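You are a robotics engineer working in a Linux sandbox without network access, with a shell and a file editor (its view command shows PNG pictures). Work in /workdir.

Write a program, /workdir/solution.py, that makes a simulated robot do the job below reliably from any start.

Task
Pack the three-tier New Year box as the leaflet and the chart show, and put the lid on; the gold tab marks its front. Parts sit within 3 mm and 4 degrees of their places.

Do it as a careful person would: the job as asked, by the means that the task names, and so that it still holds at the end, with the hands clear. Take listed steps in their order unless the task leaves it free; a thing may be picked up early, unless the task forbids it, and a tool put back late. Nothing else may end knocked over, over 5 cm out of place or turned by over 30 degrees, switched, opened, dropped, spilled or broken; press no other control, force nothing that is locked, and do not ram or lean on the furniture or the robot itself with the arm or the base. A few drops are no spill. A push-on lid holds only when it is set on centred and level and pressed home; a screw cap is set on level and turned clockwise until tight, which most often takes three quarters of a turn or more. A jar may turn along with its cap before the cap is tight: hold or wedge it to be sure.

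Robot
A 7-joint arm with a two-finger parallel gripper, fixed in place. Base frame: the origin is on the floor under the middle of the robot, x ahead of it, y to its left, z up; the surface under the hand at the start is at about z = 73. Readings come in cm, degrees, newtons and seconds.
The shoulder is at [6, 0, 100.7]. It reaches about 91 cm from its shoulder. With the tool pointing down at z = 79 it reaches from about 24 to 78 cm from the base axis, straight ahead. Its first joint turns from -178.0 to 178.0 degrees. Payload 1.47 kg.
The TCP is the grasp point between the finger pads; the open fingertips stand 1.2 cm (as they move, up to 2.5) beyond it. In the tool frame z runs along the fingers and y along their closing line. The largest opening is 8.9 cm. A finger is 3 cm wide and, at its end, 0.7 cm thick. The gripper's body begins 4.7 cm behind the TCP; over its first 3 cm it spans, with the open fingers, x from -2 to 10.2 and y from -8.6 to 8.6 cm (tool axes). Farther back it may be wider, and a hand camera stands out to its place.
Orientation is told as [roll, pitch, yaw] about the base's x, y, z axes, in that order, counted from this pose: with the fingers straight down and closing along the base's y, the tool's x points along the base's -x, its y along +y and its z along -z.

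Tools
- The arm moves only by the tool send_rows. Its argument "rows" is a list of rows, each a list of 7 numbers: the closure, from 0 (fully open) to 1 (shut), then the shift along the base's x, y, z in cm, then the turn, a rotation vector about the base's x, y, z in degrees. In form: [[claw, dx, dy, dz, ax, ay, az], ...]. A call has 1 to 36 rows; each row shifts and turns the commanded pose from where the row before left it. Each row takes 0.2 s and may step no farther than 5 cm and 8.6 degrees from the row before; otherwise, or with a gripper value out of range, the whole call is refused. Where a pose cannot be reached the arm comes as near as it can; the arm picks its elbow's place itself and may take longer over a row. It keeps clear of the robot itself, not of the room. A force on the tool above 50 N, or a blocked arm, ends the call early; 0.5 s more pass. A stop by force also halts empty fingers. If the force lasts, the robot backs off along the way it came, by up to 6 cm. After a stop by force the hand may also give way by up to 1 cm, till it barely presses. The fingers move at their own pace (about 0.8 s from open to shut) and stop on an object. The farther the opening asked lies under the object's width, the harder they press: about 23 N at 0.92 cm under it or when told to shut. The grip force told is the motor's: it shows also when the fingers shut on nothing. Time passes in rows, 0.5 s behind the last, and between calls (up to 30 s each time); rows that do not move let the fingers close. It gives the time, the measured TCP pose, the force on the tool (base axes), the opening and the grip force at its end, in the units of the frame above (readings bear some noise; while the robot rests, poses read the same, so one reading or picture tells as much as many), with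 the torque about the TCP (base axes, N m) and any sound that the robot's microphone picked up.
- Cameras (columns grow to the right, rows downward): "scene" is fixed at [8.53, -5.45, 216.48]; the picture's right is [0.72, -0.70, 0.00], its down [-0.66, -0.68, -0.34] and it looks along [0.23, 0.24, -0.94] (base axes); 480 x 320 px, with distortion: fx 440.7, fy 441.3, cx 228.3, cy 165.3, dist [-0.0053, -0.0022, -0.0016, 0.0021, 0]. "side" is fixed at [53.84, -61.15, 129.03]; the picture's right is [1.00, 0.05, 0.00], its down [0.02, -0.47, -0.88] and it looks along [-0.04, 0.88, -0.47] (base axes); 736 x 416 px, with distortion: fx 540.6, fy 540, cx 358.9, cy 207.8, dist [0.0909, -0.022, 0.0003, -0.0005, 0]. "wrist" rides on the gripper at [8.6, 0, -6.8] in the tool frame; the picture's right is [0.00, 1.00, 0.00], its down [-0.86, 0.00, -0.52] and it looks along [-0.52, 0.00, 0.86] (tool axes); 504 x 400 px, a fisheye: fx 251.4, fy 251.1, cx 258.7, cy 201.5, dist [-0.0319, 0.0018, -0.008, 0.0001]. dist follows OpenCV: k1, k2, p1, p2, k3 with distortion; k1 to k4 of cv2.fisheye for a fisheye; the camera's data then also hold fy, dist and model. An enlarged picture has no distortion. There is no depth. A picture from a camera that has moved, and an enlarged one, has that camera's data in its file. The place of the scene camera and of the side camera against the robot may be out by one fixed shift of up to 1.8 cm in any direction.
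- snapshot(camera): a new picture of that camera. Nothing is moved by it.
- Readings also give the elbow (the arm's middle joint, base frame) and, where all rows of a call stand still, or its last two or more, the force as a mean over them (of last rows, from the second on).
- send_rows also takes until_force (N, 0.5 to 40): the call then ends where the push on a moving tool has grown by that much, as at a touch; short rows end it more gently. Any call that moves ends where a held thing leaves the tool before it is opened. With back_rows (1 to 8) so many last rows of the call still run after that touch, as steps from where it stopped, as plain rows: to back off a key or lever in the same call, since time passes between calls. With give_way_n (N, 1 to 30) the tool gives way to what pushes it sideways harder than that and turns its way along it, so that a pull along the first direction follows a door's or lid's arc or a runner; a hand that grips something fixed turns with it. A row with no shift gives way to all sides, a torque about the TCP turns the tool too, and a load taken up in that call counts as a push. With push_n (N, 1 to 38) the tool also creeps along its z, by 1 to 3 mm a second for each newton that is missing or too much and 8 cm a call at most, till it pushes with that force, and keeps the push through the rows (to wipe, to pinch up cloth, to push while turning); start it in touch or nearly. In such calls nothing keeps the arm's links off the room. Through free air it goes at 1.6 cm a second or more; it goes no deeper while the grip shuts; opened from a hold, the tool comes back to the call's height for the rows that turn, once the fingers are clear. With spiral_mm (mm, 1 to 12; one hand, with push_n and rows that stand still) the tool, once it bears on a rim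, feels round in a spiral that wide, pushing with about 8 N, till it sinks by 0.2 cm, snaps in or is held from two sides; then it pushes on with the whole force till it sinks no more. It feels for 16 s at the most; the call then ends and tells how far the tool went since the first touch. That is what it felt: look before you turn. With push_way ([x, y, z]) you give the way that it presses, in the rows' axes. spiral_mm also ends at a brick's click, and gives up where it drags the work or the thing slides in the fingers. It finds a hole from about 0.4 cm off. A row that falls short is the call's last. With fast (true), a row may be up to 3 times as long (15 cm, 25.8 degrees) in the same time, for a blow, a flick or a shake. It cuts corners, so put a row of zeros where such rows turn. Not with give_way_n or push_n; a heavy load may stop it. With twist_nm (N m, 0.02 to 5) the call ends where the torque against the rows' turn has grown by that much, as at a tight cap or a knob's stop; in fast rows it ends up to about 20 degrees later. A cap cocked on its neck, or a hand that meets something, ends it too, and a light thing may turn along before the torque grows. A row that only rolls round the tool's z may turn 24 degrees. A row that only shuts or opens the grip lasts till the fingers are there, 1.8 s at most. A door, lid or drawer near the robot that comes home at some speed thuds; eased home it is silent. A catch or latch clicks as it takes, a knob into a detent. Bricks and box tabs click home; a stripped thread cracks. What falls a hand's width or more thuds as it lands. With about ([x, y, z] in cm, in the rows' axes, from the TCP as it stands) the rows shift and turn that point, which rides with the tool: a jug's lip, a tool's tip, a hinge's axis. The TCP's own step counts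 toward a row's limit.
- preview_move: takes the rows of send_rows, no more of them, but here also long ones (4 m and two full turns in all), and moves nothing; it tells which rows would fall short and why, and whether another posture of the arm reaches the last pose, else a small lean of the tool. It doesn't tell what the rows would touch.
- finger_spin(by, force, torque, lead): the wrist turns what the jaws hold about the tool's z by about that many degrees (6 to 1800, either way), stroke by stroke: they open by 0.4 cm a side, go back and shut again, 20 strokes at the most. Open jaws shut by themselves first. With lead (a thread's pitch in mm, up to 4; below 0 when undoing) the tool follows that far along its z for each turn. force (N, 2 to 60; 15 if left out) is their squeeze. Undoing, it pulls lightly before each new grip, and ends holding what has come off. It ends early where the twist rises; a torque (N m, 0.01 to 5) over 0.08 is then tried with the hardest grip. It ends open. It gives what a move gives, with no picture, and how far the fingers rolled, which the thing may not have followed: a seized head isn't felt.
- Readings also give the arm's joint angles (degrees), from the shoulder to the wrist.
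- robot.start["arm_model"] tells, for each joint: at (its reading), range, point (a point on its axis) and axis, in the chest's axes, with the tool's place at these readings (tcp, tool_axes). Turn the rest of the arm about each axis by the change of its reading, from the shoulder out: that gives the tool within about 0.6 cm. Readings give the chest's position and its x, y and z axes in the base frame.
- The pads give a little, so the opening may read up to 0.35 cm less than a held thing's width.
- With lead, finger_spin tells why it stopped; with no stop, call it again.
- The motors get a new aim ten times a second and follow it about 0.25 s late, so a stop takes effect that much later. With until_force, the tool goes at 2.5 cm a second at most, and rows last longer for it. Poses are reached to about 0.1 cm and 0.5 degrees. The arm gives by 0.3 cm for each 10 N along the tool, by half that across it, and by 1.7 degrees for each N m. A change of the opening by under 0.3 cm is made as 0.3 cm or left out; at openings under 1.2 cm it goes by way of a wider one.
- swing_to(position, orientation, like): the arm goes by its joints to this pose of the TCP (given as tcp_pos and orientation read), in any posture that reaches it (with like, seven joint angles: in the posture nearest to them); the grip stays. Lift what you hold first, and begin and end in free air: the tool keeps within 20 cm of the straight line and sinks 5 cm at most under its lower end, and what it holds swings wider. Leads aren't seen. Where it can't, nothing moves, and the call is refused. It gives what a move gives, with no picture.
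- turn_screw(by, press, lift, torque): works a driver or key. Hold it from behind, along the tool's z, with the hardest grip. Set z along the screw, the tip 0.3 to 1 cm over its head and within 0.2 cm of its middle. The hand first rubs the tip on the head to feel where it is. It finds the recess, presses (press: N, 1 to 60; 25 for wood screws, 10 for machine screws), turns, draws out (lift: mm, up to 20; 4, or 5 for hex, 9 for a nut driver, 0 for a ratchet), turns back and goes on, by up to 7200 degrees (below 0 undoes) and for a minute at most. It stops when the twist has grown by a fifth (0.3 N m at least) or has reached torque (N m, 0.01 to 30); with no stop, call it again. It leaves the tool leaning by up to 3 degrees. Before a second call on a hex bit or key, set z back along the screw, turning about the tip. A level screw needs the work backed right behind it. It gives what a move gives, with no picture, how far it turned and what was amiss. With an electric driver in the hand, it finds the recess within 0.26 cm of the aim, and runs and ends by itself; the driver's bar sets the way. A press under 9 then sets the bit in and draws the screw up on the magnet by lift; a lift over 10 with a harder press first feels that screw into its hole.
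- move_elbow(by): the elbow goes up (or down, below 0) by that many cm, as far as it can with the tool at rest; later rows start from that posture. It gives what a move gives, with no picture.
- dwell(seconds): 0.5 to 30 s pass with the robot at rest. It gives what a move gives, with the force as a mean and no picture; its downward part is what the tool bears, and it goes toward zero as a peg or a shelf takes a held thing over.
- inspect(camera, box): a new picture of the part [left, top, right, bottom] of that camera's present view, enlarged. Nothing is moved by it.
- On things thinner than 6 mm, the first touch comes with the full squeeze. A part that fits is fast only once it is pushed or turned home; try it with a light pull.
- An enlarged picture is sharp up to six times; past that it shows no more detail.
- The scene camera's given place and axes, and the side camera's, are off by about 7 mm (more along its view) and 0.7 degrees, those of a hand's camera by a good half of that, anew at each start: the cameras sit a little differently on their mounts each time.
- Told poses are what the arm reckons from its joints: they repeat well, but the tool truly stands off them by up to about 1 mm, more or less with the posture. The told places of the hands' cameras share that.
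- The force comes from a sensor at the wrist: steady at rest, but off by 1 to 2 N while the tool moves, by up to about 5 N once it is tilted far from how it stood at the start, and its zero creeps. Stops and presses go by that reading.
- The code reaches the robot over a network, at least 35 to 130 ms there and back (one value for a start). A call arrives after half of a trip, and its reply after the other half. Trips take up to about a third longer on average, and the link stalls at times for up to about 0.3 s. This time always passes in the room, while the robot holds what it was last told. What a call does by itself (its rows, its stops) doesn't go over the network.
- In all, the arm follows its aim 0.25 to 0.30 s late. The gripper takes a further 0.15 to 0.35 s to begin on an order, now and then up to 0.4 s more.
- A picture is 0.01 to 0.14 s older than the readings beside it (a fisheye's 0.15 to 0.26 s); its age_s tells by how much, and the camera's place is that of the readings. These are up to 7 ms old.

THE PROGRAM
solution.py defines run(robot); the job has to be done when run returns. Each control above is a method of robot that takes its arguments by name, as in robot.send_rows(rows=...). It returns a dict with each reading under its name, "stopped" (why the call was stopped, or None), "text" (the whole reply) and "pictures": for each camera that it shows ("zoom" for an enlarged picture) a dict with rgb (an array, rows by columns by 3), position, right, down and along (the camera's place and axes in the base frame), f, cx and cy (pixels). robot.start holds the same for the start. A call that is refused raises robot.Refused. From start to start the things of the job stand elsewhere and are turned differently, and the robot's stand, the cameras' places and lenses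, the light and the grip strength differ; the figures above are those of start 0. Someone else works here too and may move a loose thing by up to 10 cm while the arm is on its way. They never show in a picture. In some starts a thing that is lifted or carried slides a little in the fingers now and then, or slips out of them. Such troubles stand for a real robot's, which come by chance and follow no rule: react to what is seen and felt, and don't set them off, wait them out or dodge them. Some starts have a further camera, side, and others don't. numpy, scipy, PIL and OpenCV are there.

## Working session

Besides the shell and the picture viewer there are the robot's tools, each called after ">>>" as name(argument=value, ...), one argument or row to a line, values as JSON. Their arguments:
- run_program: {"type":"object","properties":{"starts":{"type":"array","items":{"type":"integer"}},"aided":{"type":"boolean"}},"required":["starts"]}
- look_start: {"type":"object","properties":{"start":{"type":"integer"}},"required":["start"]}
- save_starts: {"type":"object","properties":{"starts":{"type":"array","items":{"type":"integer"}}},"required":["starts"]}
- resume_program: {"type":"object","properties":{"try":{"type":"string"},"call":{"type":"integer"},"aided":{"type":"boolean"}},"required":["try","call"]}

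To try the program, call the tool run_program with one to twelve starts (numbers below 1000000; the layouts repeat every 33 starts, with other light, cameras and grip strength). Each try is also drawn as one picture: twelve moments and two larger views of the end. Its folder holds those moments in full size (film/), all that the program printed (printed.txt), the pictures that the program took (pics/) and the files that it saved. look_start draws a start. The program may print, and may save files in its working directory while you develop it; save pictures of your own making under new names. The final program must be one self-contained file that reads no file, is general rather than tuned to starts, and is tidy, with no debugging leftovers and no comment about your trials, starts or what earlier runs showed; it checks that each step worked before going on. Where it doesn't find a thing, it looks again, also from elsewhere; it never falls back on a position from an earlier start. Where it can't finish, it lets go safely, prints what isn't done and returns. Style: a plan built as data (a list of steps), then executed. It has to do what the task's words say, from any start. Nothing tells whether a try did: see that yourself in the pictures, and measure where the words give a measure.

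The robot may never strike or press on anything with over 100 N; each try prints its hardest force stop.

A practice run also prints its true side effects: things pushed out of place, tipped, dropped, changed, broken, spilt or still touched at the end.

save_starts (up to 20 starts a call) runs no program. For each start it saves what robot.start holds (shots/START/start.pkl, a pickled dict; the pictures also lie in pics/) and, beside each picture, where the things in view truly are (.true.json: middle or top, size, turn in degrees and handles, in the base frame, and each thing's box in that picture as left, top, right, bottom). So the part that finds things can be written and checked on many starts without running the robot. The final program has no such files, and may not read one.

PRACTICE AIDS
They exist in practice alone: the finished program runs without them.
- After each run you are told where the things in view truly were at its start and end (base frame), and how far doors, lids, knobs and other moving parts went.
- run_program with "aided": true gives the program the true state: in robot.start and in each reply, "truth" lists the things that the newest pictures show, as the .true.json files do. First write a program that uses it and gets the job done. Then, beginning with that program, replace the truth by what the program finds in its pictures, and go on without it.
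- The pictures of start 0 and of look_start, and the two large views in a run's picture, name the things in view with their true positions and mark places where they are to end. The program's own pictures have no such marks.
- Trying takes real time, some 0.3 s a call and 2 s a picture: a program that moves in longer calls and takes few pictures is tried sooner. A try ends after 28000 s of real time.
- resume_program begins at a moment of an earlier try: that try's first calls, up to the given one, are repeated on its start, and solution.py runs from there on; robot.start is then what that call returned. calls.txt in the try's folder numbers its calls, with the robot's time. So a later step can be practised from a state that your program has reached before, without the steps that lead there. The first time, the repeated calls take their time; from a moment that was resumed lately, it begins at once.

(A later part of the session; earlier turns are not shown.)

View /workdir/runs/049_start23/film.png

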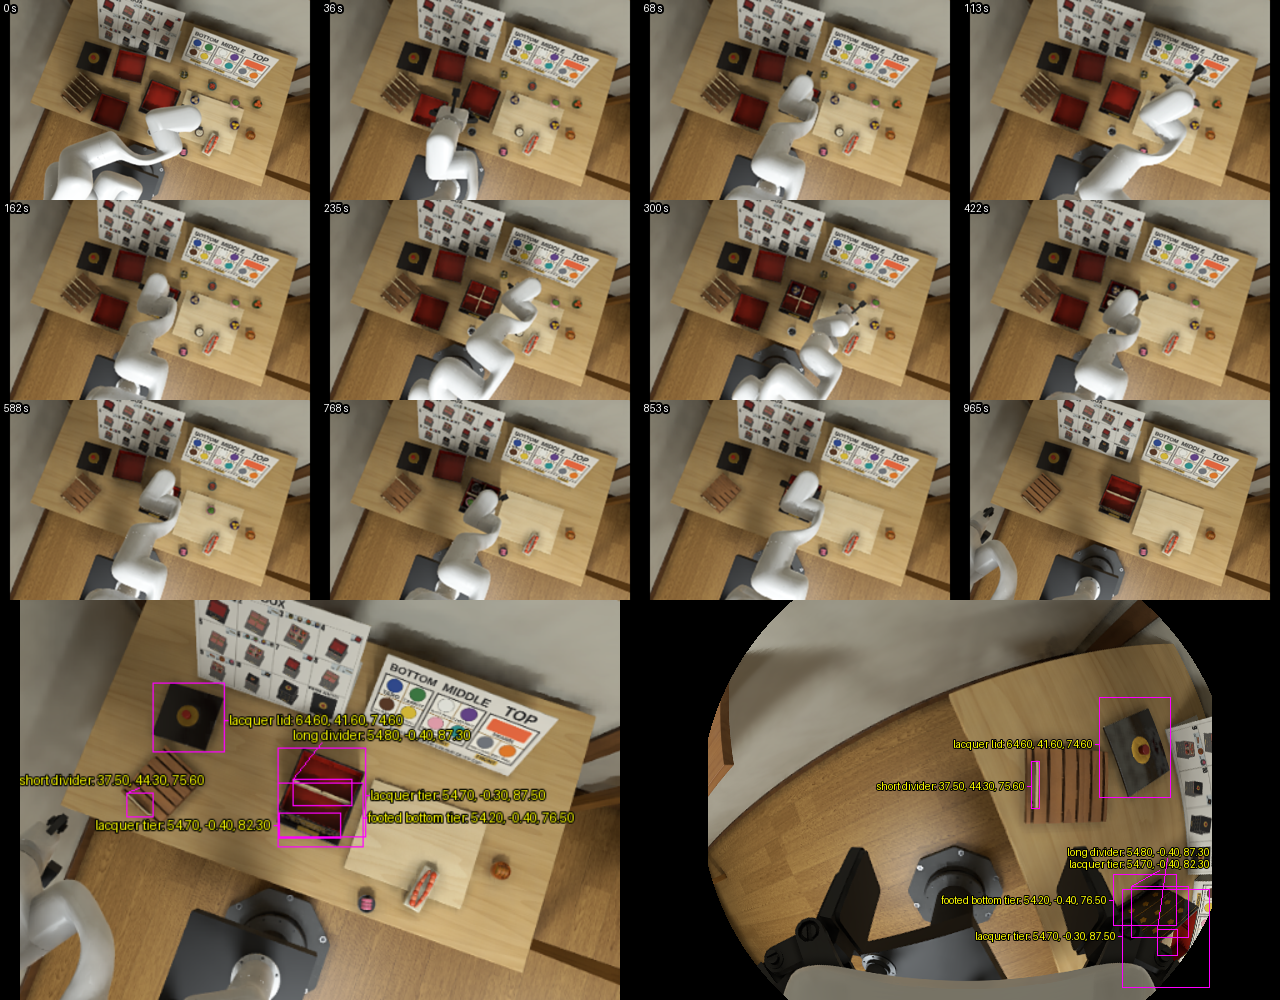

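View /workdir/runs/049_start26/film.png

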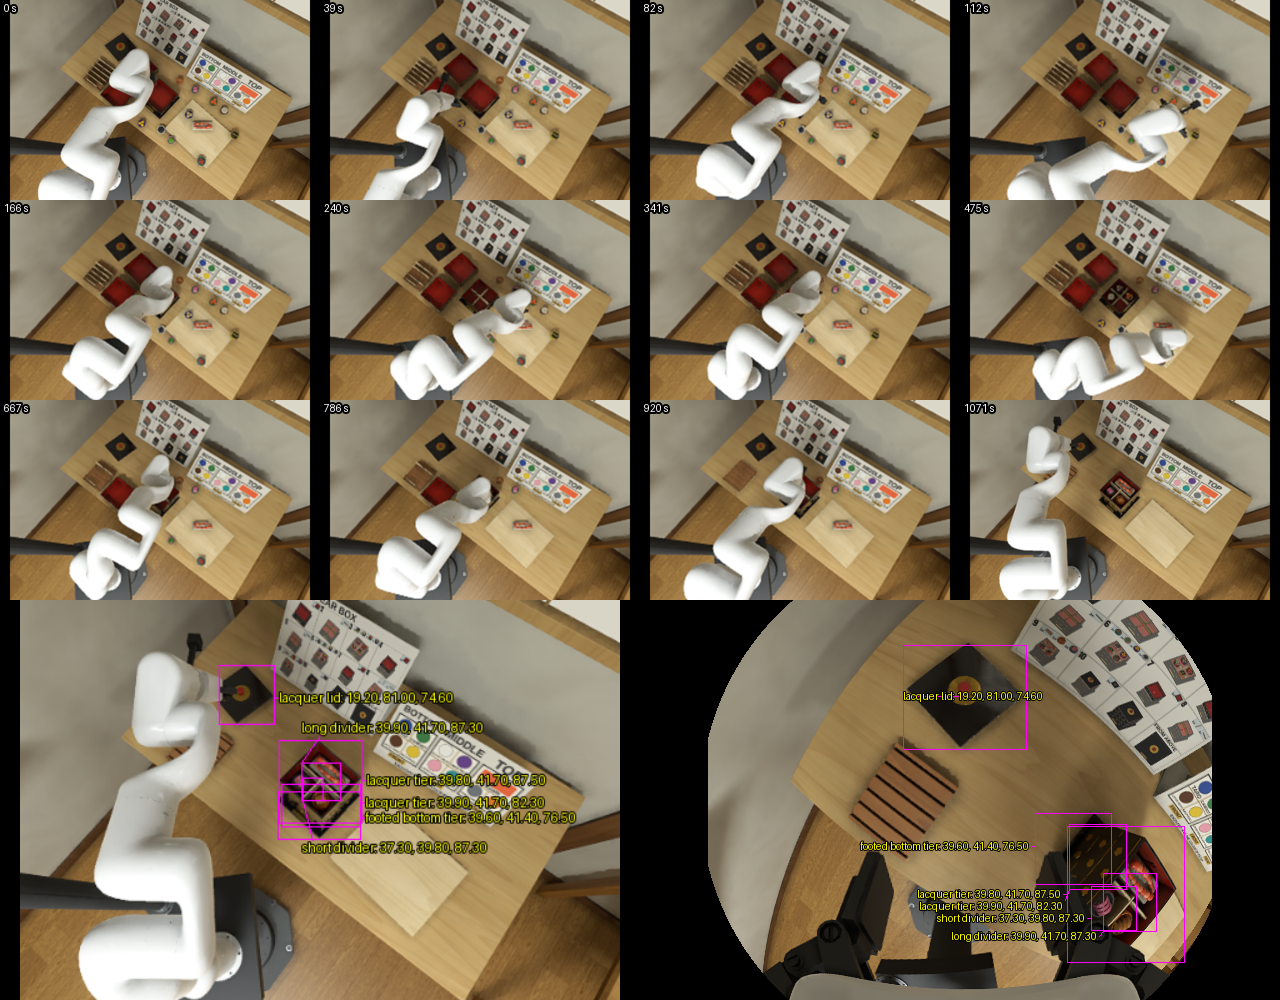

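```bash
cd /workdir; wc -l src/*; cat src/80_packer*
```

```text
    41 src/00_head.py
   134 src/10_geometry.py
    93 src/20_arm.py
   195 src/30_camera.py
   144 src/35_edges.py
   166 src/37_search.py
   471 src/40_parts.py
   232 src/50_room.py
   204 src/60_hand.py
   239 src/70_finder.py
   297 src/80_packer.py
    48 src/90_plan.py
  2264 total
# ---------------------------------------------------------------- packing

MOVES = 12  # how many moves a part may need to get to its place


class Packer:
    """Carries out the steps of the plan."""

    def __init__(self, robot):
        self.scene = Scene()
        self.hand = Hand(robot, self.scene)
        self.finder = Finder(self.hand)

    def find_parts(self):
        self.hand.square_up()
        self.finder.find_box()
        rack = Rack("rack")
        parts = [Tier("middle tier"), Tier("top tier"), Lid("lid"), rack, Tray("prawn tray")] + [Cup(food) for food in Cup.foods]
        self.scene.parts.update({part.name: part for part in parts})
        self.finder.find(parts)
        self.scene.parts.update({part.name: part for part in rack.dividers()})
        self.finder.remember(rack)
        self.scene.place_papers(yaw_of(rack.pose) + 90)

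    def clear_round_box(self):
        """Brings out what would be out of the hand's reach beside the grown box."""
        for part in self.scene.loose():
            if part.perches and not self.scene.handy(part, part.pose):
                self.keep_trying(part, self.bring_out)

    def pack(self, name, x=0.0, y=0.0, yaw=0.0):
        part = self.scene.parts[name]
        part.places = [frame((x, y, part.seat), yaw=yaw + extra) for extra in range(0, 360, max(part.period, 90))]
        try:
            self.keep_trying(part, self.put_in)
        except HemmedIn:
            if not self.scene.twins(part):
                raise
            self.scene.swap(part, self.scene.twins(part)[-1])
            return self.pack(name, x, y, yaw)
        self.scene.packed.append(part)

    def check_tier(self):
        """Checks that the food in the top tier still sits at its places, and puts right what doesn't."""
        packed = self.scene.packed
        for part in [part for part in packed if part.perches and part not in self.scene.covered()]:
            packed.remove(part)
            self.keep_trying(part, self.put_in)
            packed.append(part)

    def keep_trying(self, part, action):
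        """Does something with a part; after a trouble it frees the hand, finds the part if it is lost, and starts anew."""
        troubles, lost_at = [], None
        while len(troubles) < 12 and all(troubles.count(trouble) < 4 for trouble in troubles):
            try:
                if troubles:
                    self.free_hand()
                if lost_at is not None:
                    self.find_again(part, lost_at, troubles.count(troubles[-1]) > 1)
                    lost_at = None
                return action(part)
            except (Missing, HemmedIn):
                raise
            except Trouble as trouble:
                print(f"{part.name}: {trouble}")
                troubles.append(str(trouble))
                if isinstance(trouble, NotThere):
                    lost_at = part.middle
        raise Trouble(troubles[-1])

    def find_again(self, part, place, thoroughly):
        self.finder.find_near(part, place, thoroughly)
        part.sure = part.fairly_sure if apart(part.middle, place) < 1.0 else type(part).sure

    def free_hand(self):
        """Puts down what the hand holds, where it came from if it stood well there, and draws the hand up."""
        hand, part = self.hand, self.hand.held
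        if not part:
            hand.let_go(hand.arm.gap + 0.6, self.scene.height() + 1.0)
        elif part.strayed or isinstance(part, Divider):
            self.set_down(self.next_stand(part, [(0, hand.grip, part.pose)])[2])
        else:
            self.set_down(part.stood)

    def examine(self, part):
        """Measures a small part's height and lean from two sides."""
        obstacles = self.scene.obstacles(part)
        ways = self.scene.ways_to_grip(part, part.grips, obstacles) or self.scene.ways_to_grip(part, part.rough_grips, obstacles)
        if not ways:
            raise NotThere(f"there is no room to grip the {part.name}")
        _, grip, stance = ways[0]
        heading = heading_and_lean(stance @ grip.hand)[0]
        sides = [within_reach(hand_at(part.position + UP * up, heading + yaw), 0.9) for up in (12, 17, 22) for yaw in (90, -90)]
        side = min(sides, key=lambda hand: self.scene.cost(hand, grip.opening, obstacles) + 0.3 * hand[2, 3])
        self.hand.arm.set_opening(grip.opening)
        views = [self.hand.look(hand, part.hull(1.5)) for hand in (side, within_reach(shifted(stance @ grip.hand, UP * 7)))]
        pose, support = part.measure(views)
        if support < 0.8 * part.sure:
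            raise NotThere(f"the {part.name} is not where it was")
        part.pose = levelled(pose, part.aslant)

    def set_down(self, pose):
        """Stands the held part at a place on the table or on the board."""
        hand, part = self.hand, self.hand.held
        goal = hand.holding(pose)
        hand.travel(within_reach(shifted(goal, UP * 5.5)))
        if not hand.settle(goal, 2.8):
            hand.lower(goal, 0.2, 3.0)
        if isinstance(part, Divider) and part.upright(pose):
            hand.press(1.5, 12.0)
        hand.let_go(hand.grip.width + 1.2, part.hull()[:, 2].max() + 1.0)
        part.pose = part.stood = levelled(part.pose, part.rights)
        part.strayed |= isinstance(part, Divider)

    def leads_on(self, part, pose, better_rests, obstacles):
        """Whether a part set down at a pose is handy there, or can be taken on to a better rest."""
        pose = levelled(pose, part.rights)
        if part.upright(pose):
            return self.scene.handy(part, pose)
        grips = [grip for grip in part.rough_grips if any(can_rest(part, rest, grip) for rest in better_rests)]
        return bool(self.scene.ways_to_grip(part, grips, obstacles, pose))

    def next_stand(self, part, ways):
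        """The one of some ways to grip a part, and the spare place, that bring it nearest to being handy."""
        scene, obstacles = self.scene, self.scene.obstacles(part)
        ways = sorted({id(way[1]): way for way in reversed(ways)}.values(), key=lambda way: way[0])
        for rank, rests in enumerate(part.rests):
            options = []
            for rest in rests:
                usable = [way for way in ways if can_rest(part, rest, way[1])][:6]
                for busy, place in self.finder.spare_places(part, rest) if usable else ():
                    options.append(min(((cost + 30 * busy + scene.cost(place @ grip.hand, grip.opening, obstacles), grip, stance, place)
                                        for cost, grip, stance in usable), key=lambda option: option[0]))
            for cost, grip, stance, place in sorted(options, key=lambda option: option[0])[:60]:
                if cost < math.inf and self.leads_on(part, place, sum(part.rests[:rank], []), obstacles):
                    return grip, stance, place
        raise Trouble(f"there is no spare place for the {part.name}")

    def drag(self, part, way):
        if not way:
            raise HemmedIn(f"there is no room to grip the {part.name}")
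        self.hand.drag(part, *way)

    def is_ready(self, part, box_height=None):
        """Whether a part can be gripped for packing as it stands."""
        if part.perches and not part.strayed:
            self.examine(part)
        ways = part.upright(part.pose) and self.scene.ways_to_grip(part, part.grips, self.scene.obstacles(part, box_height))
        return bool(ways) or not part.rough_grips

    def improve(self, part):
        """Takes a part that is far off, hemmed in, aslant or fallen over one move toward standing upright at a spare place."""
        scene, cell = self.scene, self.scene.cell_of(part)
        ways = scene.ways_to_grip(part, part.rough_grips, scene.obstacles(part)) or cell is not None and scene.ways_out_of(cell, part)
        if ways:
            grip, part.pose, place = self.next_stand(part, ways)
            self.hand.take(part, grip)
            self.set_down(place)
        elif scene.twins(part) and scene.parts["rack"].distance_to(part.middle) == 0:
            raise HemmedIn(f"the {part.name} lies between its neighbours")
        else:
            self.drag(part, scene.way_to_drag(part) if cell is None else scene.way_to_nudge(part, scene.centred(part, cell)))
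        if part.strayed or not ways:
            self.finder.confirm(part)

    def bring_out(self, part):
        for _ in range(MOVES):
            if self.is_ready(part, FULL_HEIGHT):
                return
            self.improve(part)
        raise Trouble(f"the {part.name} does not stand up")

    def put_in(self, part):
        """Brings a part to its place in the top tier, from wherever it lies, and checks that it sits there."""
        for _ in range(MOVES):
            place = self.scene.place_taken(part)
            if place is not None:
                if self.sits_right(part, place):
                    return
                if not part.perches:
                    raise NotThere(f"the {part.name} does not sit right")
                self.drag(part, self.scene.way_to_nudge(part, part.turned_like(self.scene.top_tier.pose @ place)))
            elif self.is_ready(part):
                self.carry_in(part)
            else:
                self.improve(part)
        raise Trouble(f"the {part.name} does not come to its place")

    def carry_in(self, part):
        scene, tier = self.scene, self.scene.top_tier
        options = []
        for cost, grip, stance in scene.ways_to_grip(part, part.grips, scene.obstacles(part))[:12]:
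            hands = [(tier.pose @ place @ part.slant @ grip.hand, place) for place in part.places]
            options += [(cost + scene.cost(hand, part.parting, NOTHING), grip, stance, place) for hand, place in hands]
        cost, grip, stance, place = min(options, key=lambda option: option[0], default=(math.inf,) * 4)
        if cost == math.inf:
            raise NotThere(f"there is no way to grip the {part.name}")
        part.pose = stance
        self.hand.take(part, grip)
        self.insert(part, place)
        part.pose = part.stood = tier.pose @ place
        part.strayed = False

    def goal(self, place):
        """The hand pose in which the held part is at its place."""
        return self.hand.holding(self.scene.top_tier.pose @ place @ self.hand.held.slant)

    def hovering(self, place):
        goal = self.goal(place)
        return shifted(goal, UP * (self.scene.top_tier.position[2] + self.hand.headroom - self.hand.body(goal)[:, 2].min()))

    def see_box(self, view):
        """Measures the top tier anew. Tells whether it is about where it was."""
        tier = self.scene.top_tier
        level = BottomTier.level + Tier.seat * (sum(isinstance(part, Tier) for part in self.scene.packed) - 1)
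        guess = frame((*tier.position[:2], level), yaw=yaw_of(tier.pose))
        pose, support = best_of(fit(tier, [view], guess, (0.4, 0.4, 0, 0, 0, 2), (reach, reach / 2, 0.15, 0.08)) for reach in (0.25, 0.6))
        if support > 0.5:
            self.scene.move_box(pose)
        return support > 0.5

    def aim(self, part, place):
        """Hovers over the box and measures it and the held part in one picture."""
        for _ in range(3):
            view = self.hand.look(backed(self.hovering(place), part.aside))
            if part.play:
                self.hand.see_held(view)
            if self.see_box(view.without(part.hull(0.15))):
                return
            self.seek_box()
        raise Trouble("the box does not show well")

    def seek_box(self):
        """Finds the box again after it has been shifted, looking past what the hand holds."""
        tier, hand, views = self.scene.top_tier, self.hand, []
        for roll in (-70, 70, 0):
            heading = azimuth(tier.position) - roll
            view = hand.glance(within_reach(hand_at(tier.position + UP * 16, heading)))
            views.append(view.without(hand.held.hull(0.3)) if hand.held else view)
        guess = tier.matched(views, tier.pose, 12, range(-42, 43, 3))[1]
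        pose, support = fit(tier, views, guess, (0.6, 0.6, 0, 0, 0, 4))
        if support < 0.5:
            raise Trouble("the box is not where it was")
        self.scene.move_box(pose)

    def lead_in(self, divider, place):
        """A divider fits so closely that one end goes in first and feels for the wall. Tells whether it got past the rim."""
        hand = self.hand

        def tipped(x, up=4.15, pitch=7):
            return self.goal(place @ divider.tipped(x, up, pitch))

        hand.slide(tipped(-0.35, 6.1), 1.0)
        if not hand.feel(tipped(-0.35), 0.2) or hand.feel(tipped(0.45), 0.04):
            return False
        hand.in_hand = hand.in_hand @ frame((self.ahead(hand.pose, tipped(0.0), place), 0, 0))
        return hand.feel(tipped(0.04, pitch=0), 0.15, 6.0)

    def ahead(self, hand, other, place):
        """How far one hand pose lies behind another, along the x axis of a place."""
        return (other[:3, 3] - hand[:3, 3]) @ (self.scene.top_tier.pose @ place)[:3, 0]

    def insert(self, part, place):
        hand = self.hand
        for _ in range(2):
            self.aim(part, place)
            led_in = self.lead_in(part, place) if isinstance(part, Divider) else hand.follow(hand.arm.line(self.hovering(place), 1.0))
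            if led_in and hand.settle(self.goal(place), part.leeway, part.friction):
                break
            hand.headroom += 1.2  # it may hang lower than it seems
            hand.slide(raised(hand.pose, self.hovering(place)[2, 3]), 0.5)
        else:
            raise Trouble(f"the {part.name} does not go in")
        if part.press:
            hand.press(0.8, part.press)
        hand.let_go(part.parting, max(self.scene.top_tier.position[2], part.hull()[:, 2].max()) + 1.0)

    def sits_right(self, part, place):
        """Checks by eye, from up to three sides, whether a part sits at its place. Raises NotThere if it isn't seen."""
        hand, tier, sightings = self.hand, self.scene.top_tier, []
        height, expected = max(tier.position[2], part.position[2]) + 9, part.pose
        for heading in azimuth(part.position) + np.array([0, -60, 60]):
            view = hand.glance(within_reach(hand_at((*(expected[:3, 3] - 3 * toward(heading))[:2], height), heading)))
            part.pose = expected
            if not part.aside:
                self.see_box(view)
                view = hand.camera.picture(part.hull(1.2))
            pose, support = part.refine(view)
            off = np.linalg.inv(tier.pose @ place) @ pose
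            sightings.append((support, pose))
            if support > 0.8 * part.sure and part.fits(off):
                part.pose = turned(pose, -yaw_of(place)) if isinstance(part, Tier) else pose
                return True
        support, part.pose = max(sightings, key=lambda sighting: sighting[0])
        if support < 0.8 * part.sure:
            raise NotThere(f"the {part.name} is not at its place")
        return False
```

```bash
cd /workdir; cat src/00_head.py src/10_geometry.py src/20_arm.py src/50_room.py
```

```text
"""Packs the three-tier New Year box. Lengths are in cm, angles in degrees, forces in N."""
import contextlib
import copy
import itertools
import math
from dataclasses import dataclass, replace
from functools import cached_property

import cv2
import numpy as np
from scipy import ndimage
from scipy.optimize import least_squares, linear_sum_assignment
from scipy.spatial import ConvexHull
from scipy.spatial.transform import Rotation

TABLE = 73.0
SHOULDER = np.array([6.0, 0.0, 100.7])


class Trouble(Exception):
    """Something did not work, and may work at another go."""


class Stuck(Trouble):
    """The arm did not get to its goal."""


class HemmedIn(Trouble):
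    """There is no room to get at a part."""


class Missing(Trouble):
    """A part was not found anywhere."""


class NotThere(Trouble):
    """A part is not where it was last seen."""


class Dropped(NotThere):
    """The held part has left the fingers."""
# ---------------------------------------------------------------- geometry

UP = np.array([0.0, 0.0, 1.0])
FINGERS_DOWN = np.diag([1.0, -1.0, -1.0])


def wrap(angle, period=360.0):
    return (angle + period / 2) % period - period / 2


def toward(angle):
    return np.array([math.cos(math.radians(angle)), math.sin(math.radians(angle)), 0.0])


def bearing(vector):
    return math.degrees(math.atan2(vector[1], vector[0]))


def turn(vector):
    return Rotation.from_rotvec(np.array(vector, float), degrees=True).as_matrix()


def turn_of(matrix):
    return Rotation.from_matrix(matrix).as_rotvec(degrees=True)


def frame(position=(0, 0, 0), axes=None, yaw=0.0):
    pose = np.eye(4)
    pose[:3, :3] = turn(UP * yaw) if axes is None else axes
    pose[:3, 3] = position
    return pose


def carry(pose, points):
    return np.asarray(points, float) @ pose[:3, :3].T + pose[:3, 3]


def carry_all(poses, points):
    return points @ poses[:, :3, :3].transpose(0, 2, 1) + poses[:, None, :3, 3]


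def shifted(pose, shift):
    return frame(pose[:3, 3] + shift, pose[:3, :3])


def raised(pose, height):
    return shifted(pose, UP * max(0.0, height - pose[2, 3]))


def turned(pose, yaw):
    return pose @ frame(yaw=yaw)


def nudged(pose, step):
    """The pose moved by a shift and a turn, both in its own axes."""
    return pose @ frame(step[:3], turn(step[3:]))


def yaw_of(pose):
    return bearing(pose[:3, 0])


def tilt_of(pose):
    return math.degrees(math.acos(min(1.0, abs(pose[2, 2]))))


def levelled(pose, within):
    """The pose with its steepest axis set plumb, if that leans by less than so much."""
    axis = max(np.r_[pose[:3, :3].T, -pose[:3, :3].T], key=lambda axis: axis[2])
    lean = math.degrees(math.acos(min(1.0, axis[2])))
    return frame(pose[:3, 3], turn(lean_toward(bearing(axis), lean)) @ pose[:3, :3]) if lean < within else pose


def apart(a, b):
    return math.hypot(a[0] - b[0], a[1] - b[1])


def angle_between(a, b):
    return float(np.linalg.norm(turn_of(a[:3, :3].T @ b[:3, :3])))


def backed(hand, by):
    """A hand pose moved level, away from its camera's side."""
    return shifted(hand, -toward(heading_and_lean(hand)[0]) * by)


def hand_at(position, heading, lean=(0, 0, 0)):
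    """A hand pose: its camera stands toward heading, and lean turns it from the vertical."""
    return frame(position, turn(lean) @ turn(UP * heading) @ FINGERS_DOWN)


def lean_toward(direction, angle):
    """The lean that swings the fingertips toward a direction."""
    return toward(direction - 90) * angle


def heading_and_lean(hand):
    axis = np.cross(-UP, hand[:3, 2])
    lean = axis / max(np.linalg.norm(axis), 1e-9) * tilt_of(hand)
    return bearing(turn(-lean) @ hand[:3, 0]), lean


def ring(radius, height, step=15):
    return [toward(angle) * radius + UP * height for angle in range(0, 360, step)]


def corners(low, high):
    return np.array(list(itertools.product(*zip(low, high))), float)


def distance_to(body, points):
    """How far points lie from the footprint of a body, which is given by its corners."""
    middle, size, yaw = cv2.minAreaRect(np.float32(body[:, :2]))
    local = (points[..., :2] - middle) @ turn(UP * yaw)[:2, :2]
    return np.linalg.norm(np.maximum(np.abs(local) - np.divide(size, 2), 0), axis=-1)


def clearance(points, pose, blocks, most):
    """How near some points come to the blocks of a body at a pose; most, if they stay farther off."""
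    local, blocks = carry(np.linalg.inv(pose), points), np.array(blocks, float)
    local = local[((local > blocks.min((0, 1)) - most) & (local < blocks.max((0, 1)) + most)).all(1)]
    beyond = np.abs(local[:, None] - blocks.mean(1)) - np.ptp(blocks, axis=1) / 2
    return np.linalg.norm(np.maximum(beyond, 0), axis=-1).min(initial=most)


def skin(blocks, spacing=0.6):
    """Points all over the faces of some blocks."""
    points = []
    for low, high in blocks:
        grid = np.stack(np.meshgrid(*[np.linspace(a, b, 2 + int(abs(b - a) / spacing)) for a, b in zip(low, high)]), -1)
        outer = np.ones(grid.shape[:3], bool)
        outer[1:-1, 1:-1, 1:-1] = False
        points.append(grid[outer])
    return np.concatenate(points)
# ---------------------------------------------------------------- arm

WIDEST = 8.88
READ_AXES = np.diag([-1.0, 1.0, -1.0])


def azimuth(position):
    return bearing(np.asarray(position) - SHOULDER)


def polar(hand):
    """Azimuth, radius, height, wrist roll and lean of a hand pose, as seen from the shoulder."""
    heading, lean = heading_and_lean(hand)
    angle = azimuth(hand[:3, 3])
    return np.r_[angle, apart(hand[:3, 3], SHOULDER), hand[2, 3], wrap(angle - heading), turn(-UP * angle) @ lean]


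def from_polar(state):
    angle, radius, height, roll = state[:4]
    position = SHOULDER * [1, 1, 0] + toward(angle) * radius + UP * height
    return hand_at(position, angle - roll, turn(UP * angle) @ state[4:])


class Arm:
    """Moves the hand and keeps its latest readings. Rows add to the commanded pose, which aim keeps track of."""

    def __init__(self, robot):
        self.robot = robot
        self.claw = 0.0
        self.read(robot.start)

    def read(self, reply):
        axes = Rotation.from_euler("xyz", reply["orientation"], degrees=True).as_matrix()
        self.pose = self.aim = frame(reply["tcp_pos"], axes @ READ_AXES)
        self.gap = reply["finger_gap"]
        self.joints = reply["joint angles"]
        self.stopped = reply["stopped"]

    def follow(self, poses, rest=1, **options):
        """Goes through the poses, a row for each. Tells whether it got through."""
        rows, last = [], self.aim
        for pose in list(poses) + [poses[-1]] * rest:
            step = np.r_[pose[:3, 3] - last[:3, 3], turn_of(pose[:3, :3] @ last[:3, :3].T)]
            pieces = max(1, math.ceil(np.linalg.norm(step[:3]) / 4.9), math.ceil(np.linalg.norm(step[3:]) / 8.5))
            rows += [[self.claw] + [float(v) for v in step / pieces]] * pieces
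            last = pose
        for first in range(0, len(rows), 36):
            self.read(self.robot.send_rows(rows=rows[first:first + 36], **options))
            if self.stopped:
                return False
        if "push_n" in options:
            return True
        miss = np.linalg.inv(last) @ self.pose
        if np.linalg.norm(miss[:3, 3]) > 0.6 or angle_between(last, self.pose) > 4:
            return False
        self.aim = nudged(last, 0.25 * np.r_[miss[:3, 3].clip(-0.15, 0.15), turn_of(miss[:3, :3]).clip(-0.6, 0.6)])
        return True

    def line(self, goal, pace=3.0, start=None):
        """Poses on the straight way to the goal, pace apart."""
        start = self.pose if start is None else start
        shift, spin = goal[:3, 3] - start[:3, 3], turn_of(goal[:3, :3] @ start[:3, :3].T)
        count = max(1, math.ceil(np.linalg.norm(shift) / pace), math.ceil(np.linalg.norm(spin) / min(8.0, 5 * pace)))
        return [frame(start[:3, 3] + shift * k / count, turn(spin * k / count) @ start[:3, :3]) for k in range(1, count + 1)]

    def arc(self, goal, pace=4.0, start=None):
        """Poses on a way to the goal that keeps away from the shoulder, and the wrist off its stop."""
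        start = self.pose if start is None else start
        a, b = polar(start), polar(goal)
        length = math.hypot(math.radians(b[0] - a[0]) * max(a[1], b[1]), *(b[1:3] - a[1:3]))
        spin = abs(b[0] - b[3] - a[0] + a[3]) + np.linalg.norm(b[4:] - a[4:])
        count, poses = max(1, math.ceil(length / pace), math.ceil(spin / 8.0)), []
        for share in np.arange(1, count + 1) / count:
            state, chord = a + (b - a) * share, start[:3, 3] + (goal[:3, 3] - start[:3, 3]) * share
            state[:2] = azimuth(chord), max(apart(chord, SHOULDER), min(a[1], b[1], 45.0))
            poses.append(from_polar(state))
        return poses

    def set_opening(self, opening):
        """Sets the opening that the next rows ask for."""
        self.claw = float(np.clip(1 - opening / WIDEST, 0, 1))

    def move_fingers(self, opening):
        self.set_opening(opening)
        self.follow([self.aim], rest=0)

    def square_up(self):
        """Swings to a high pose with the elbow on top."""
        angle = float(np.clip(azimuth(self.pose[:3, 3]), -60, 85))
        pose = from_polar(np.r_[angle, 45, 105, 0, 0, 0, 0])
        orientation = Rotation.from_matrix(pose[:3, :3] @ READ_AXES).as_euler("xyz", degrees=True)
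        self.read(self.robot.swing_to(position=pose[:3, 3].tolist(), orientation=orientation.tolist(),
                                      like=[angle, 0, 0, 105, 0, 75, 0]))
# ---------------------------------------------------------------- room for the hand

HAND_BLOCKS = [((-3.8, -5.5, -16.0), (3.8, 5.5, -6.5)),
               ((7.0, -1.8, -10.5), (11.5, 1.8, -5.6)),
               ((3.0, -1.0, -14.0), (8.0, 1.0, -8.5)),
               ((-6.5, -3.0, -14.0), (0.0, 3.0, -9.0)),
               ((-5.0, -5.0, -30.0), (5.0, 5.0, -16.0))]
STRETCH = 64.9
PAPER_LEAN = 29.0
NOTHING = np.zeros((0, 3))
CELL = 3.73  # how far the middles of the compartments lie off the box's
FULL_HEIGHT = BottomTier.level + 2 * Tier.seat


def hand_blocks(gap):
    """The fingers, the space between them and the rest of the hand."""
    return finger_blocks(gap) + [((-1.4, -gap / 2, -4.0), (1.4, gap / 2, fingertip(gap) - 0.2))] + HAND_BLOCKS


def hand_corners(hand, gap):
    return carry(hand, np.concatenate([corners(*block) for block in hand_blocks(gap)]))


def clears_table(hand, gap):
    """Whether a hand pose points downward and keeps its fingers off the table, and its body off the board too."""
    if hand[2, 2] > -0.55:
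        return False
    heights = hand_corners(hand, gap)[:, 2] - TABLE
    return heights.min() > 0.15 and heights[-8 * len(HAND_BLOCKS):].min() > 1.4


def can_rest(part, rest, grip):
    """Whether a grip lets the hand set a part down in some turn."""
    return clears_table(frame(UP * TABLE) @ part.lying(rest) @ grip.hand, grip.opening)


def way_out(hand):
    """The steepest way up along which the fingers slide off a part."""
    way = UP - hand[:3, 1] * hand[2, 1]
    return way / np.linalg.norm(way)


def stretch(hand):
    """How far the wrist is from the shoulder at a hand pose."""
    along, outward = hand[:3, 2], toward(azimuth(hand[:3, 3]))
    outward = outward - along * (outward @ along)
    return np.linalg.norm(hand[:3, 3] - 24.7 * along - 7.6 * outward / np.linalg.norm(outward) - SHOULDER)


def reachable(hand):
    """Whether the arm gets to a hand pose, with some stretch and wrist roll to spare and the wrist off the robot's body."""
    (_, radius, _, roll), tilt = polar(hand)[:4], tilt_of(hand)
    return 14.0 + tilt / 5.5 < stretch(hand) < STRETCH - 0.8 and radius > 20.0 and abs(roll) + tilt / 2 < 166


def within_reach(hand, spare=0.3):
    """The pose, drawn in toward the shoulder if it is too far out."""
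    while stretch(hand) > STRETCH - spare and apart(hand[:3, 3], SHOULDER) > 30:
        hand = shifted(hand, -toward(azimuth(hand[:3, 3])) * 0.25)
    return hand


def overlook(angle, radius):
    """A hand pose high over the table whose camera looks down near a place given from the shoulder."""
    return from_polar(np.r_[angle, np.clip(radius - 3, 34, 60), 108, 0, lean_toward(0, 26)])


def over(position):
    return overlook(azimuth(position), apart(position, SHOULDER))


class Scene:
    """The parts as they were last seen, and the room that they leave."""

    def __init__(self):
        self.parts = {}
        self.packed = []
        self.papers = []
        self.spread = None
        self.blocked = []

    @property
    def top_tier(self):
        return [part for part in self.packed if isinstance(part, Tier)][-1]

    def others(self, part):
        return [other for other in self.parts.values() if other is not part and other.pose is not None]

    def covered(self):
        return self.packed[:self.packed.index(self.top_tier)]

    def loose(self):
        return [part for part in self.parts.values() if part not in self.packed]

    def twins(self, part):
        """The dividers in the rack that may take the turn of a like one, unless that lies in the box."""
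        inside = np.abs(carry(np.linalg.inv(self.top_tier.pose), part.hull())[:, :2]).max(1) < 7.3
        like = [other for other in self.loose() if other is not part and type(other) is type(part) and not other.strayed]
        return like if isinstance(part, Divider) and not inside.any() else []

    def swap(self, part, twin):
        """Lets two like parts take each other's turn."""
        part.name, twin.name, part.strayed = twin.name, part.name, True
        self.parts[part.name], self.parts[twin.name] = part, twin

    def height(self, without=None):
        return max([BottomTier.level] + [part.hull()[:, 2].max() for part in self.others(without)])

    def depth(self, points, without, floor, near=2.0):
        """How far points lie under a floor, or under the top of any other part near them."""
        tops = [np.where(part.distance_to(points) < near, part.hull()[:, 2].max(), floor) for part in self.others(without)]
        return np.max(tops + [0 * points[..., 2] + floor], axis=0) - points[..., 2]

    def move_box(self, pose):
        """Takes a new pose of the top tier; all that is packed goes along."""
        change = pose @ np.linalg.inv(self.top_tier.pose)
        for part in self.packed:
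            part.pose = change @ part.pose

    def place_papers(self, back):
        """The leaflet and the chart lean back behind the hindmost parts, roughly across a direction."""
        for angle in (back - 8, back + 8):
            foot = max((part.hull() @ toward(angle)).max() for part in self.parts.values()) + 1.5
            normal = turn(lean_toward(angle, -PAPER_LEAN)) @ toward(angle)
            self.papers.append((normal, normal @ (toward(angle) * foot + UP * TABLE)))

    def in_papers(self, points):
        """How deep some points reach into the space where the papers may stand."""
        return max([0.0] + [(points @ normal).max() - offset for normal, offset in self.papers])

    def obstacles(self, without, box_height=None):
        """Points all over the other parts; with box_height, as they will be once the box has grown to that."""
        points = [carry(part.pose, skin(part.blocks)) for part in self.others(without)]
        if box_height:
            tier = self.top_tier
            points.append(carry(tier.pose, skin([((-7.8, -7.8, 0), (7.8, 7.8, box_height - tier.position[2]))])))
        return np.concatenate(points)

    def cost(self, hand, opening, obstacles):
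        """How awkward a hand pose is; infinite where it can't be had."""
        if not clears_table(hand, opening) or not reachable(hand):
            return math.inf
        room = clearance(obstacles, hand, hand_blocks(opening), 1.2)
        failures = sum(apart(hand[:3, 3], old[:3, 3]) < 2 and abs(hand[:3, 1] @ old[:3, 1]) > 0.85 for old in self.blocked)
        strain = (polar(hand)[3] / 100) ** 2 + tilt_of(hand) / 30 + 3 * abs(hand[2, 1])
        return math.inf if room < 0.2 or failures > 1 else 2 * (1.2 - room) + self.in_papers(hand_corners(hand, opening)) + strain + 3 * failures

    def lookout(self, part, hand, opening):
        """A pose over a grip to look at the part from; farther back, where there is room for that."""
        up = max(5.0, 1.2 + part.hull()[:, 2].max() - hand_corners(hand, opening)[:, 2].min())
        above, obstacles = within_reach(shifted(hand, UP * up)), self.obstacles(part)
        poses = [within_reach(backed(above, part.step_back * share), 0.9) for share in (0.5, 1.0)]
        return poses[1] if part.step_back and all(self.cost(pose, opening, obstacles) < math.inf for pose in poses) else above

    def table_under(self, points):
        """How far points lie inside the area over which the parts were spread, and so on the table."""
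        sides = ConvexHull(self.spread[:, :2]).equations
        return -(points[..., :2] @ sides[:, :2].T + sides[:, 2]).max(-1)

    def leaning_places(self, part, rest):
        """Poses in which a part that can't stand in some turn leans on a wall of the top tier, from inside."""
        feet = [frame(yaw=side) @ frame((x, 6.68, -Tier.depth), turn((-4, 0, 0))) for side in range(0, 360, 90) for x in (-3.7, 3.7)]
        return [turned(self.top_tier.pose @ foot, yaw) @ part.lying(rest) for foot in feet for yaw in (0, 180)]

    def touches(self, part, obstacles):
        """Hand poses whose shut fingertips rest on a part, best first."""
        hands = [frame(spot, yaw=heading) @ pinch((0, 0, 0), 0.0, 0.0, 0.0, pitch).hand
                 for spot in part.top_spots() for heading in range(0, 360, 15) for pitch in (0, 20, -20)]
        costs = [self.cost(hand, 0.0, obstacles) + 0.1 * apart(hand[:3, 3], part.middle) for hand in hands]
        return [hands[index] for index in np.argsort(costs) if costs[index] < math.inf]

    def way_to_drag(self, part):
        """The touch that drags a part to the nearest pose in which it can be gripped, and that pose, if there is one."""
        obstacles, body = self.obstacles(part), part.hull(pose=frame())
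        touches, headings = self.touches(part, obstacles), yaw_of(part.pose) + np.arange(0, 360, 10)
        half, walls = np.maximum(np.ptp(body, axis=0) / 2 * 0.85 - 0.5, 0.33), obstacles[obstacles[:, 2] > part.hull()[:, 2].min() + 0.6]
        core, least = [(body.mean(0) - half, body.mean(0) + half)], min(0.8, self.table_under(part.middle))
        for length in np.arange(1.5, 17, 1.5) if touches else ():
            headings = [heading for heading in headings if self.table_under(part.middle + toward(heading) * length) >= least
                        and clearance(walls, shifted(part.pose, toward(heading) * length + 0.45 * UP), core, 1.0) > 0]
            ways = [(way[0], heading) for heading in headings
                    for way in self.ways_to_grip(part, part.rough_grips, obstacles, shifted(part.pose, toward(heading) * length))[:1]]
            for (_, heading), touch in itertools.product(sorted(ways), touches[:40]):
                if all(self.cost(shifted(touch, toward(heading) * far), 0.0, obstacles) < math.inf for far in np.arange(length, 0, -3)):
                    return touch, shifted(part.pose, toward(heading) * length)
        return None

    def way_to_nudge(self, part, goal):
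        """The touch that drags a part to a goal near by, on the spot that has farthest to go, and the goal."""
        obstacles, change = self.obstacles(part), goal @ np.linalg.inv(part.pose)
        touches = [touch for touch in self.touches(part, obstacles) if self.cost(change @ touch, 0.0, obstacles) < math.inf]
        return (max(touches, key=lambda touch: round(apart((change @ touch)[:3, 3], touch[:3, 3]) * 3)), goal) if touches else None

    def cell_of(self, part):
        """The middle of the compartment that a cup has fallen into, if it has."""
        x, y, _ = carry(np.linalg.inv(self.top_tier.pose), part.middle)
        if isinstance(part, Cup) and max(abs(x), abs(y)) < 7.3:
            return self.top_tier.pose @ frame((math.copysign(CELL, x), math.copysign(CELL, y), Cup.seat))
        return None

    def centred(self, cup, cell):
        """A cup's pose when moved to the middle of a compartment, leaning along a diagonal if at all."""
        yaw = 0 if abs(cup.pose[2, 2]) > 0.98 else wrap(yaw_of(cell) + 45 - bearing(cup.pose[:3, 2]), 90)
        return frame((*cell[:2, 3], cup.middle[2]), yaw=yaw) @ frame(-cup.middle) @ cup.pose

    def ways_out_of(self, cell, cup):
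        """Like ways_to_grip, for a cup in a compartment. The fingers only just fit into two of its corners."""
        ways = []
        for hand in (turned(cell, yaw) @ cup.snug_grip.hand for yaw in range(45, 360, 90)):
            x, y, _ = (cup.middle - cell[:3, 3]) @ hand[:3, :3]
            if abs(x) < 0.8 and abs(y) < 0.22 and abs(cup.pose[:3, 2] @ hand[:3, 1]) < 0.2 and cup.middle[2] < cell[2, 3] + 0.5:
                grip = replace(cup.snug_grip, hand=np.linalg.inv(cup.pose) @ hand)
                ways.append((self.cost(hand, grip.opening, NOTHING) + 10 * abs(y), grip, cup.pose))
        return [way for way in ways if way[0] < math.inf]

    def place_taken(self, part):
        """The one of its places in the top tier that a part lies at, or near enough to be dragged to, if any."""
        place = min(part.places, key=lambda place: angle_between(self.top_tier.pose @ place, part.pose))
        off = np.linalg.inv(self.top_tier.pose @ place) @ part.pose
        reach = (2.2, 2.2, 0.7) if part.perches else part.tolerance
        return place if part.upright(off) and (np.abs(off[:3, 3]) < reach).all() and (part.perches or abs(yaw_of(off)) < 4) else None

    def handy(self, part, pose):
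        """Whether a part at a pose stands upright and can be gripped for packing, even once the box has grown."""
        return part.upright(pose) and bool(self.ways_to_grip(part, part.grips, self.obstacles(part, FULL_HEIGHT), pose))

    def ways_to_grip(self, part, grips, obstacles, pose=None):
        """Cost, grip and the part's pose as that grip takes it, for all that can be had, best first."""
        stances = [turned(part.pose if pose is None else pose, yaw) for yaw in range(0, 360, part.period)]
        ways = [(grip.cost + self.cost(stance @ grip.hand, grip.opening, obstacles), grip, stance)
                for grip in grips for stance in stances]
        return sorted((way for way in ways if way[0] < math.inf), key=lambda way: way[0])
```

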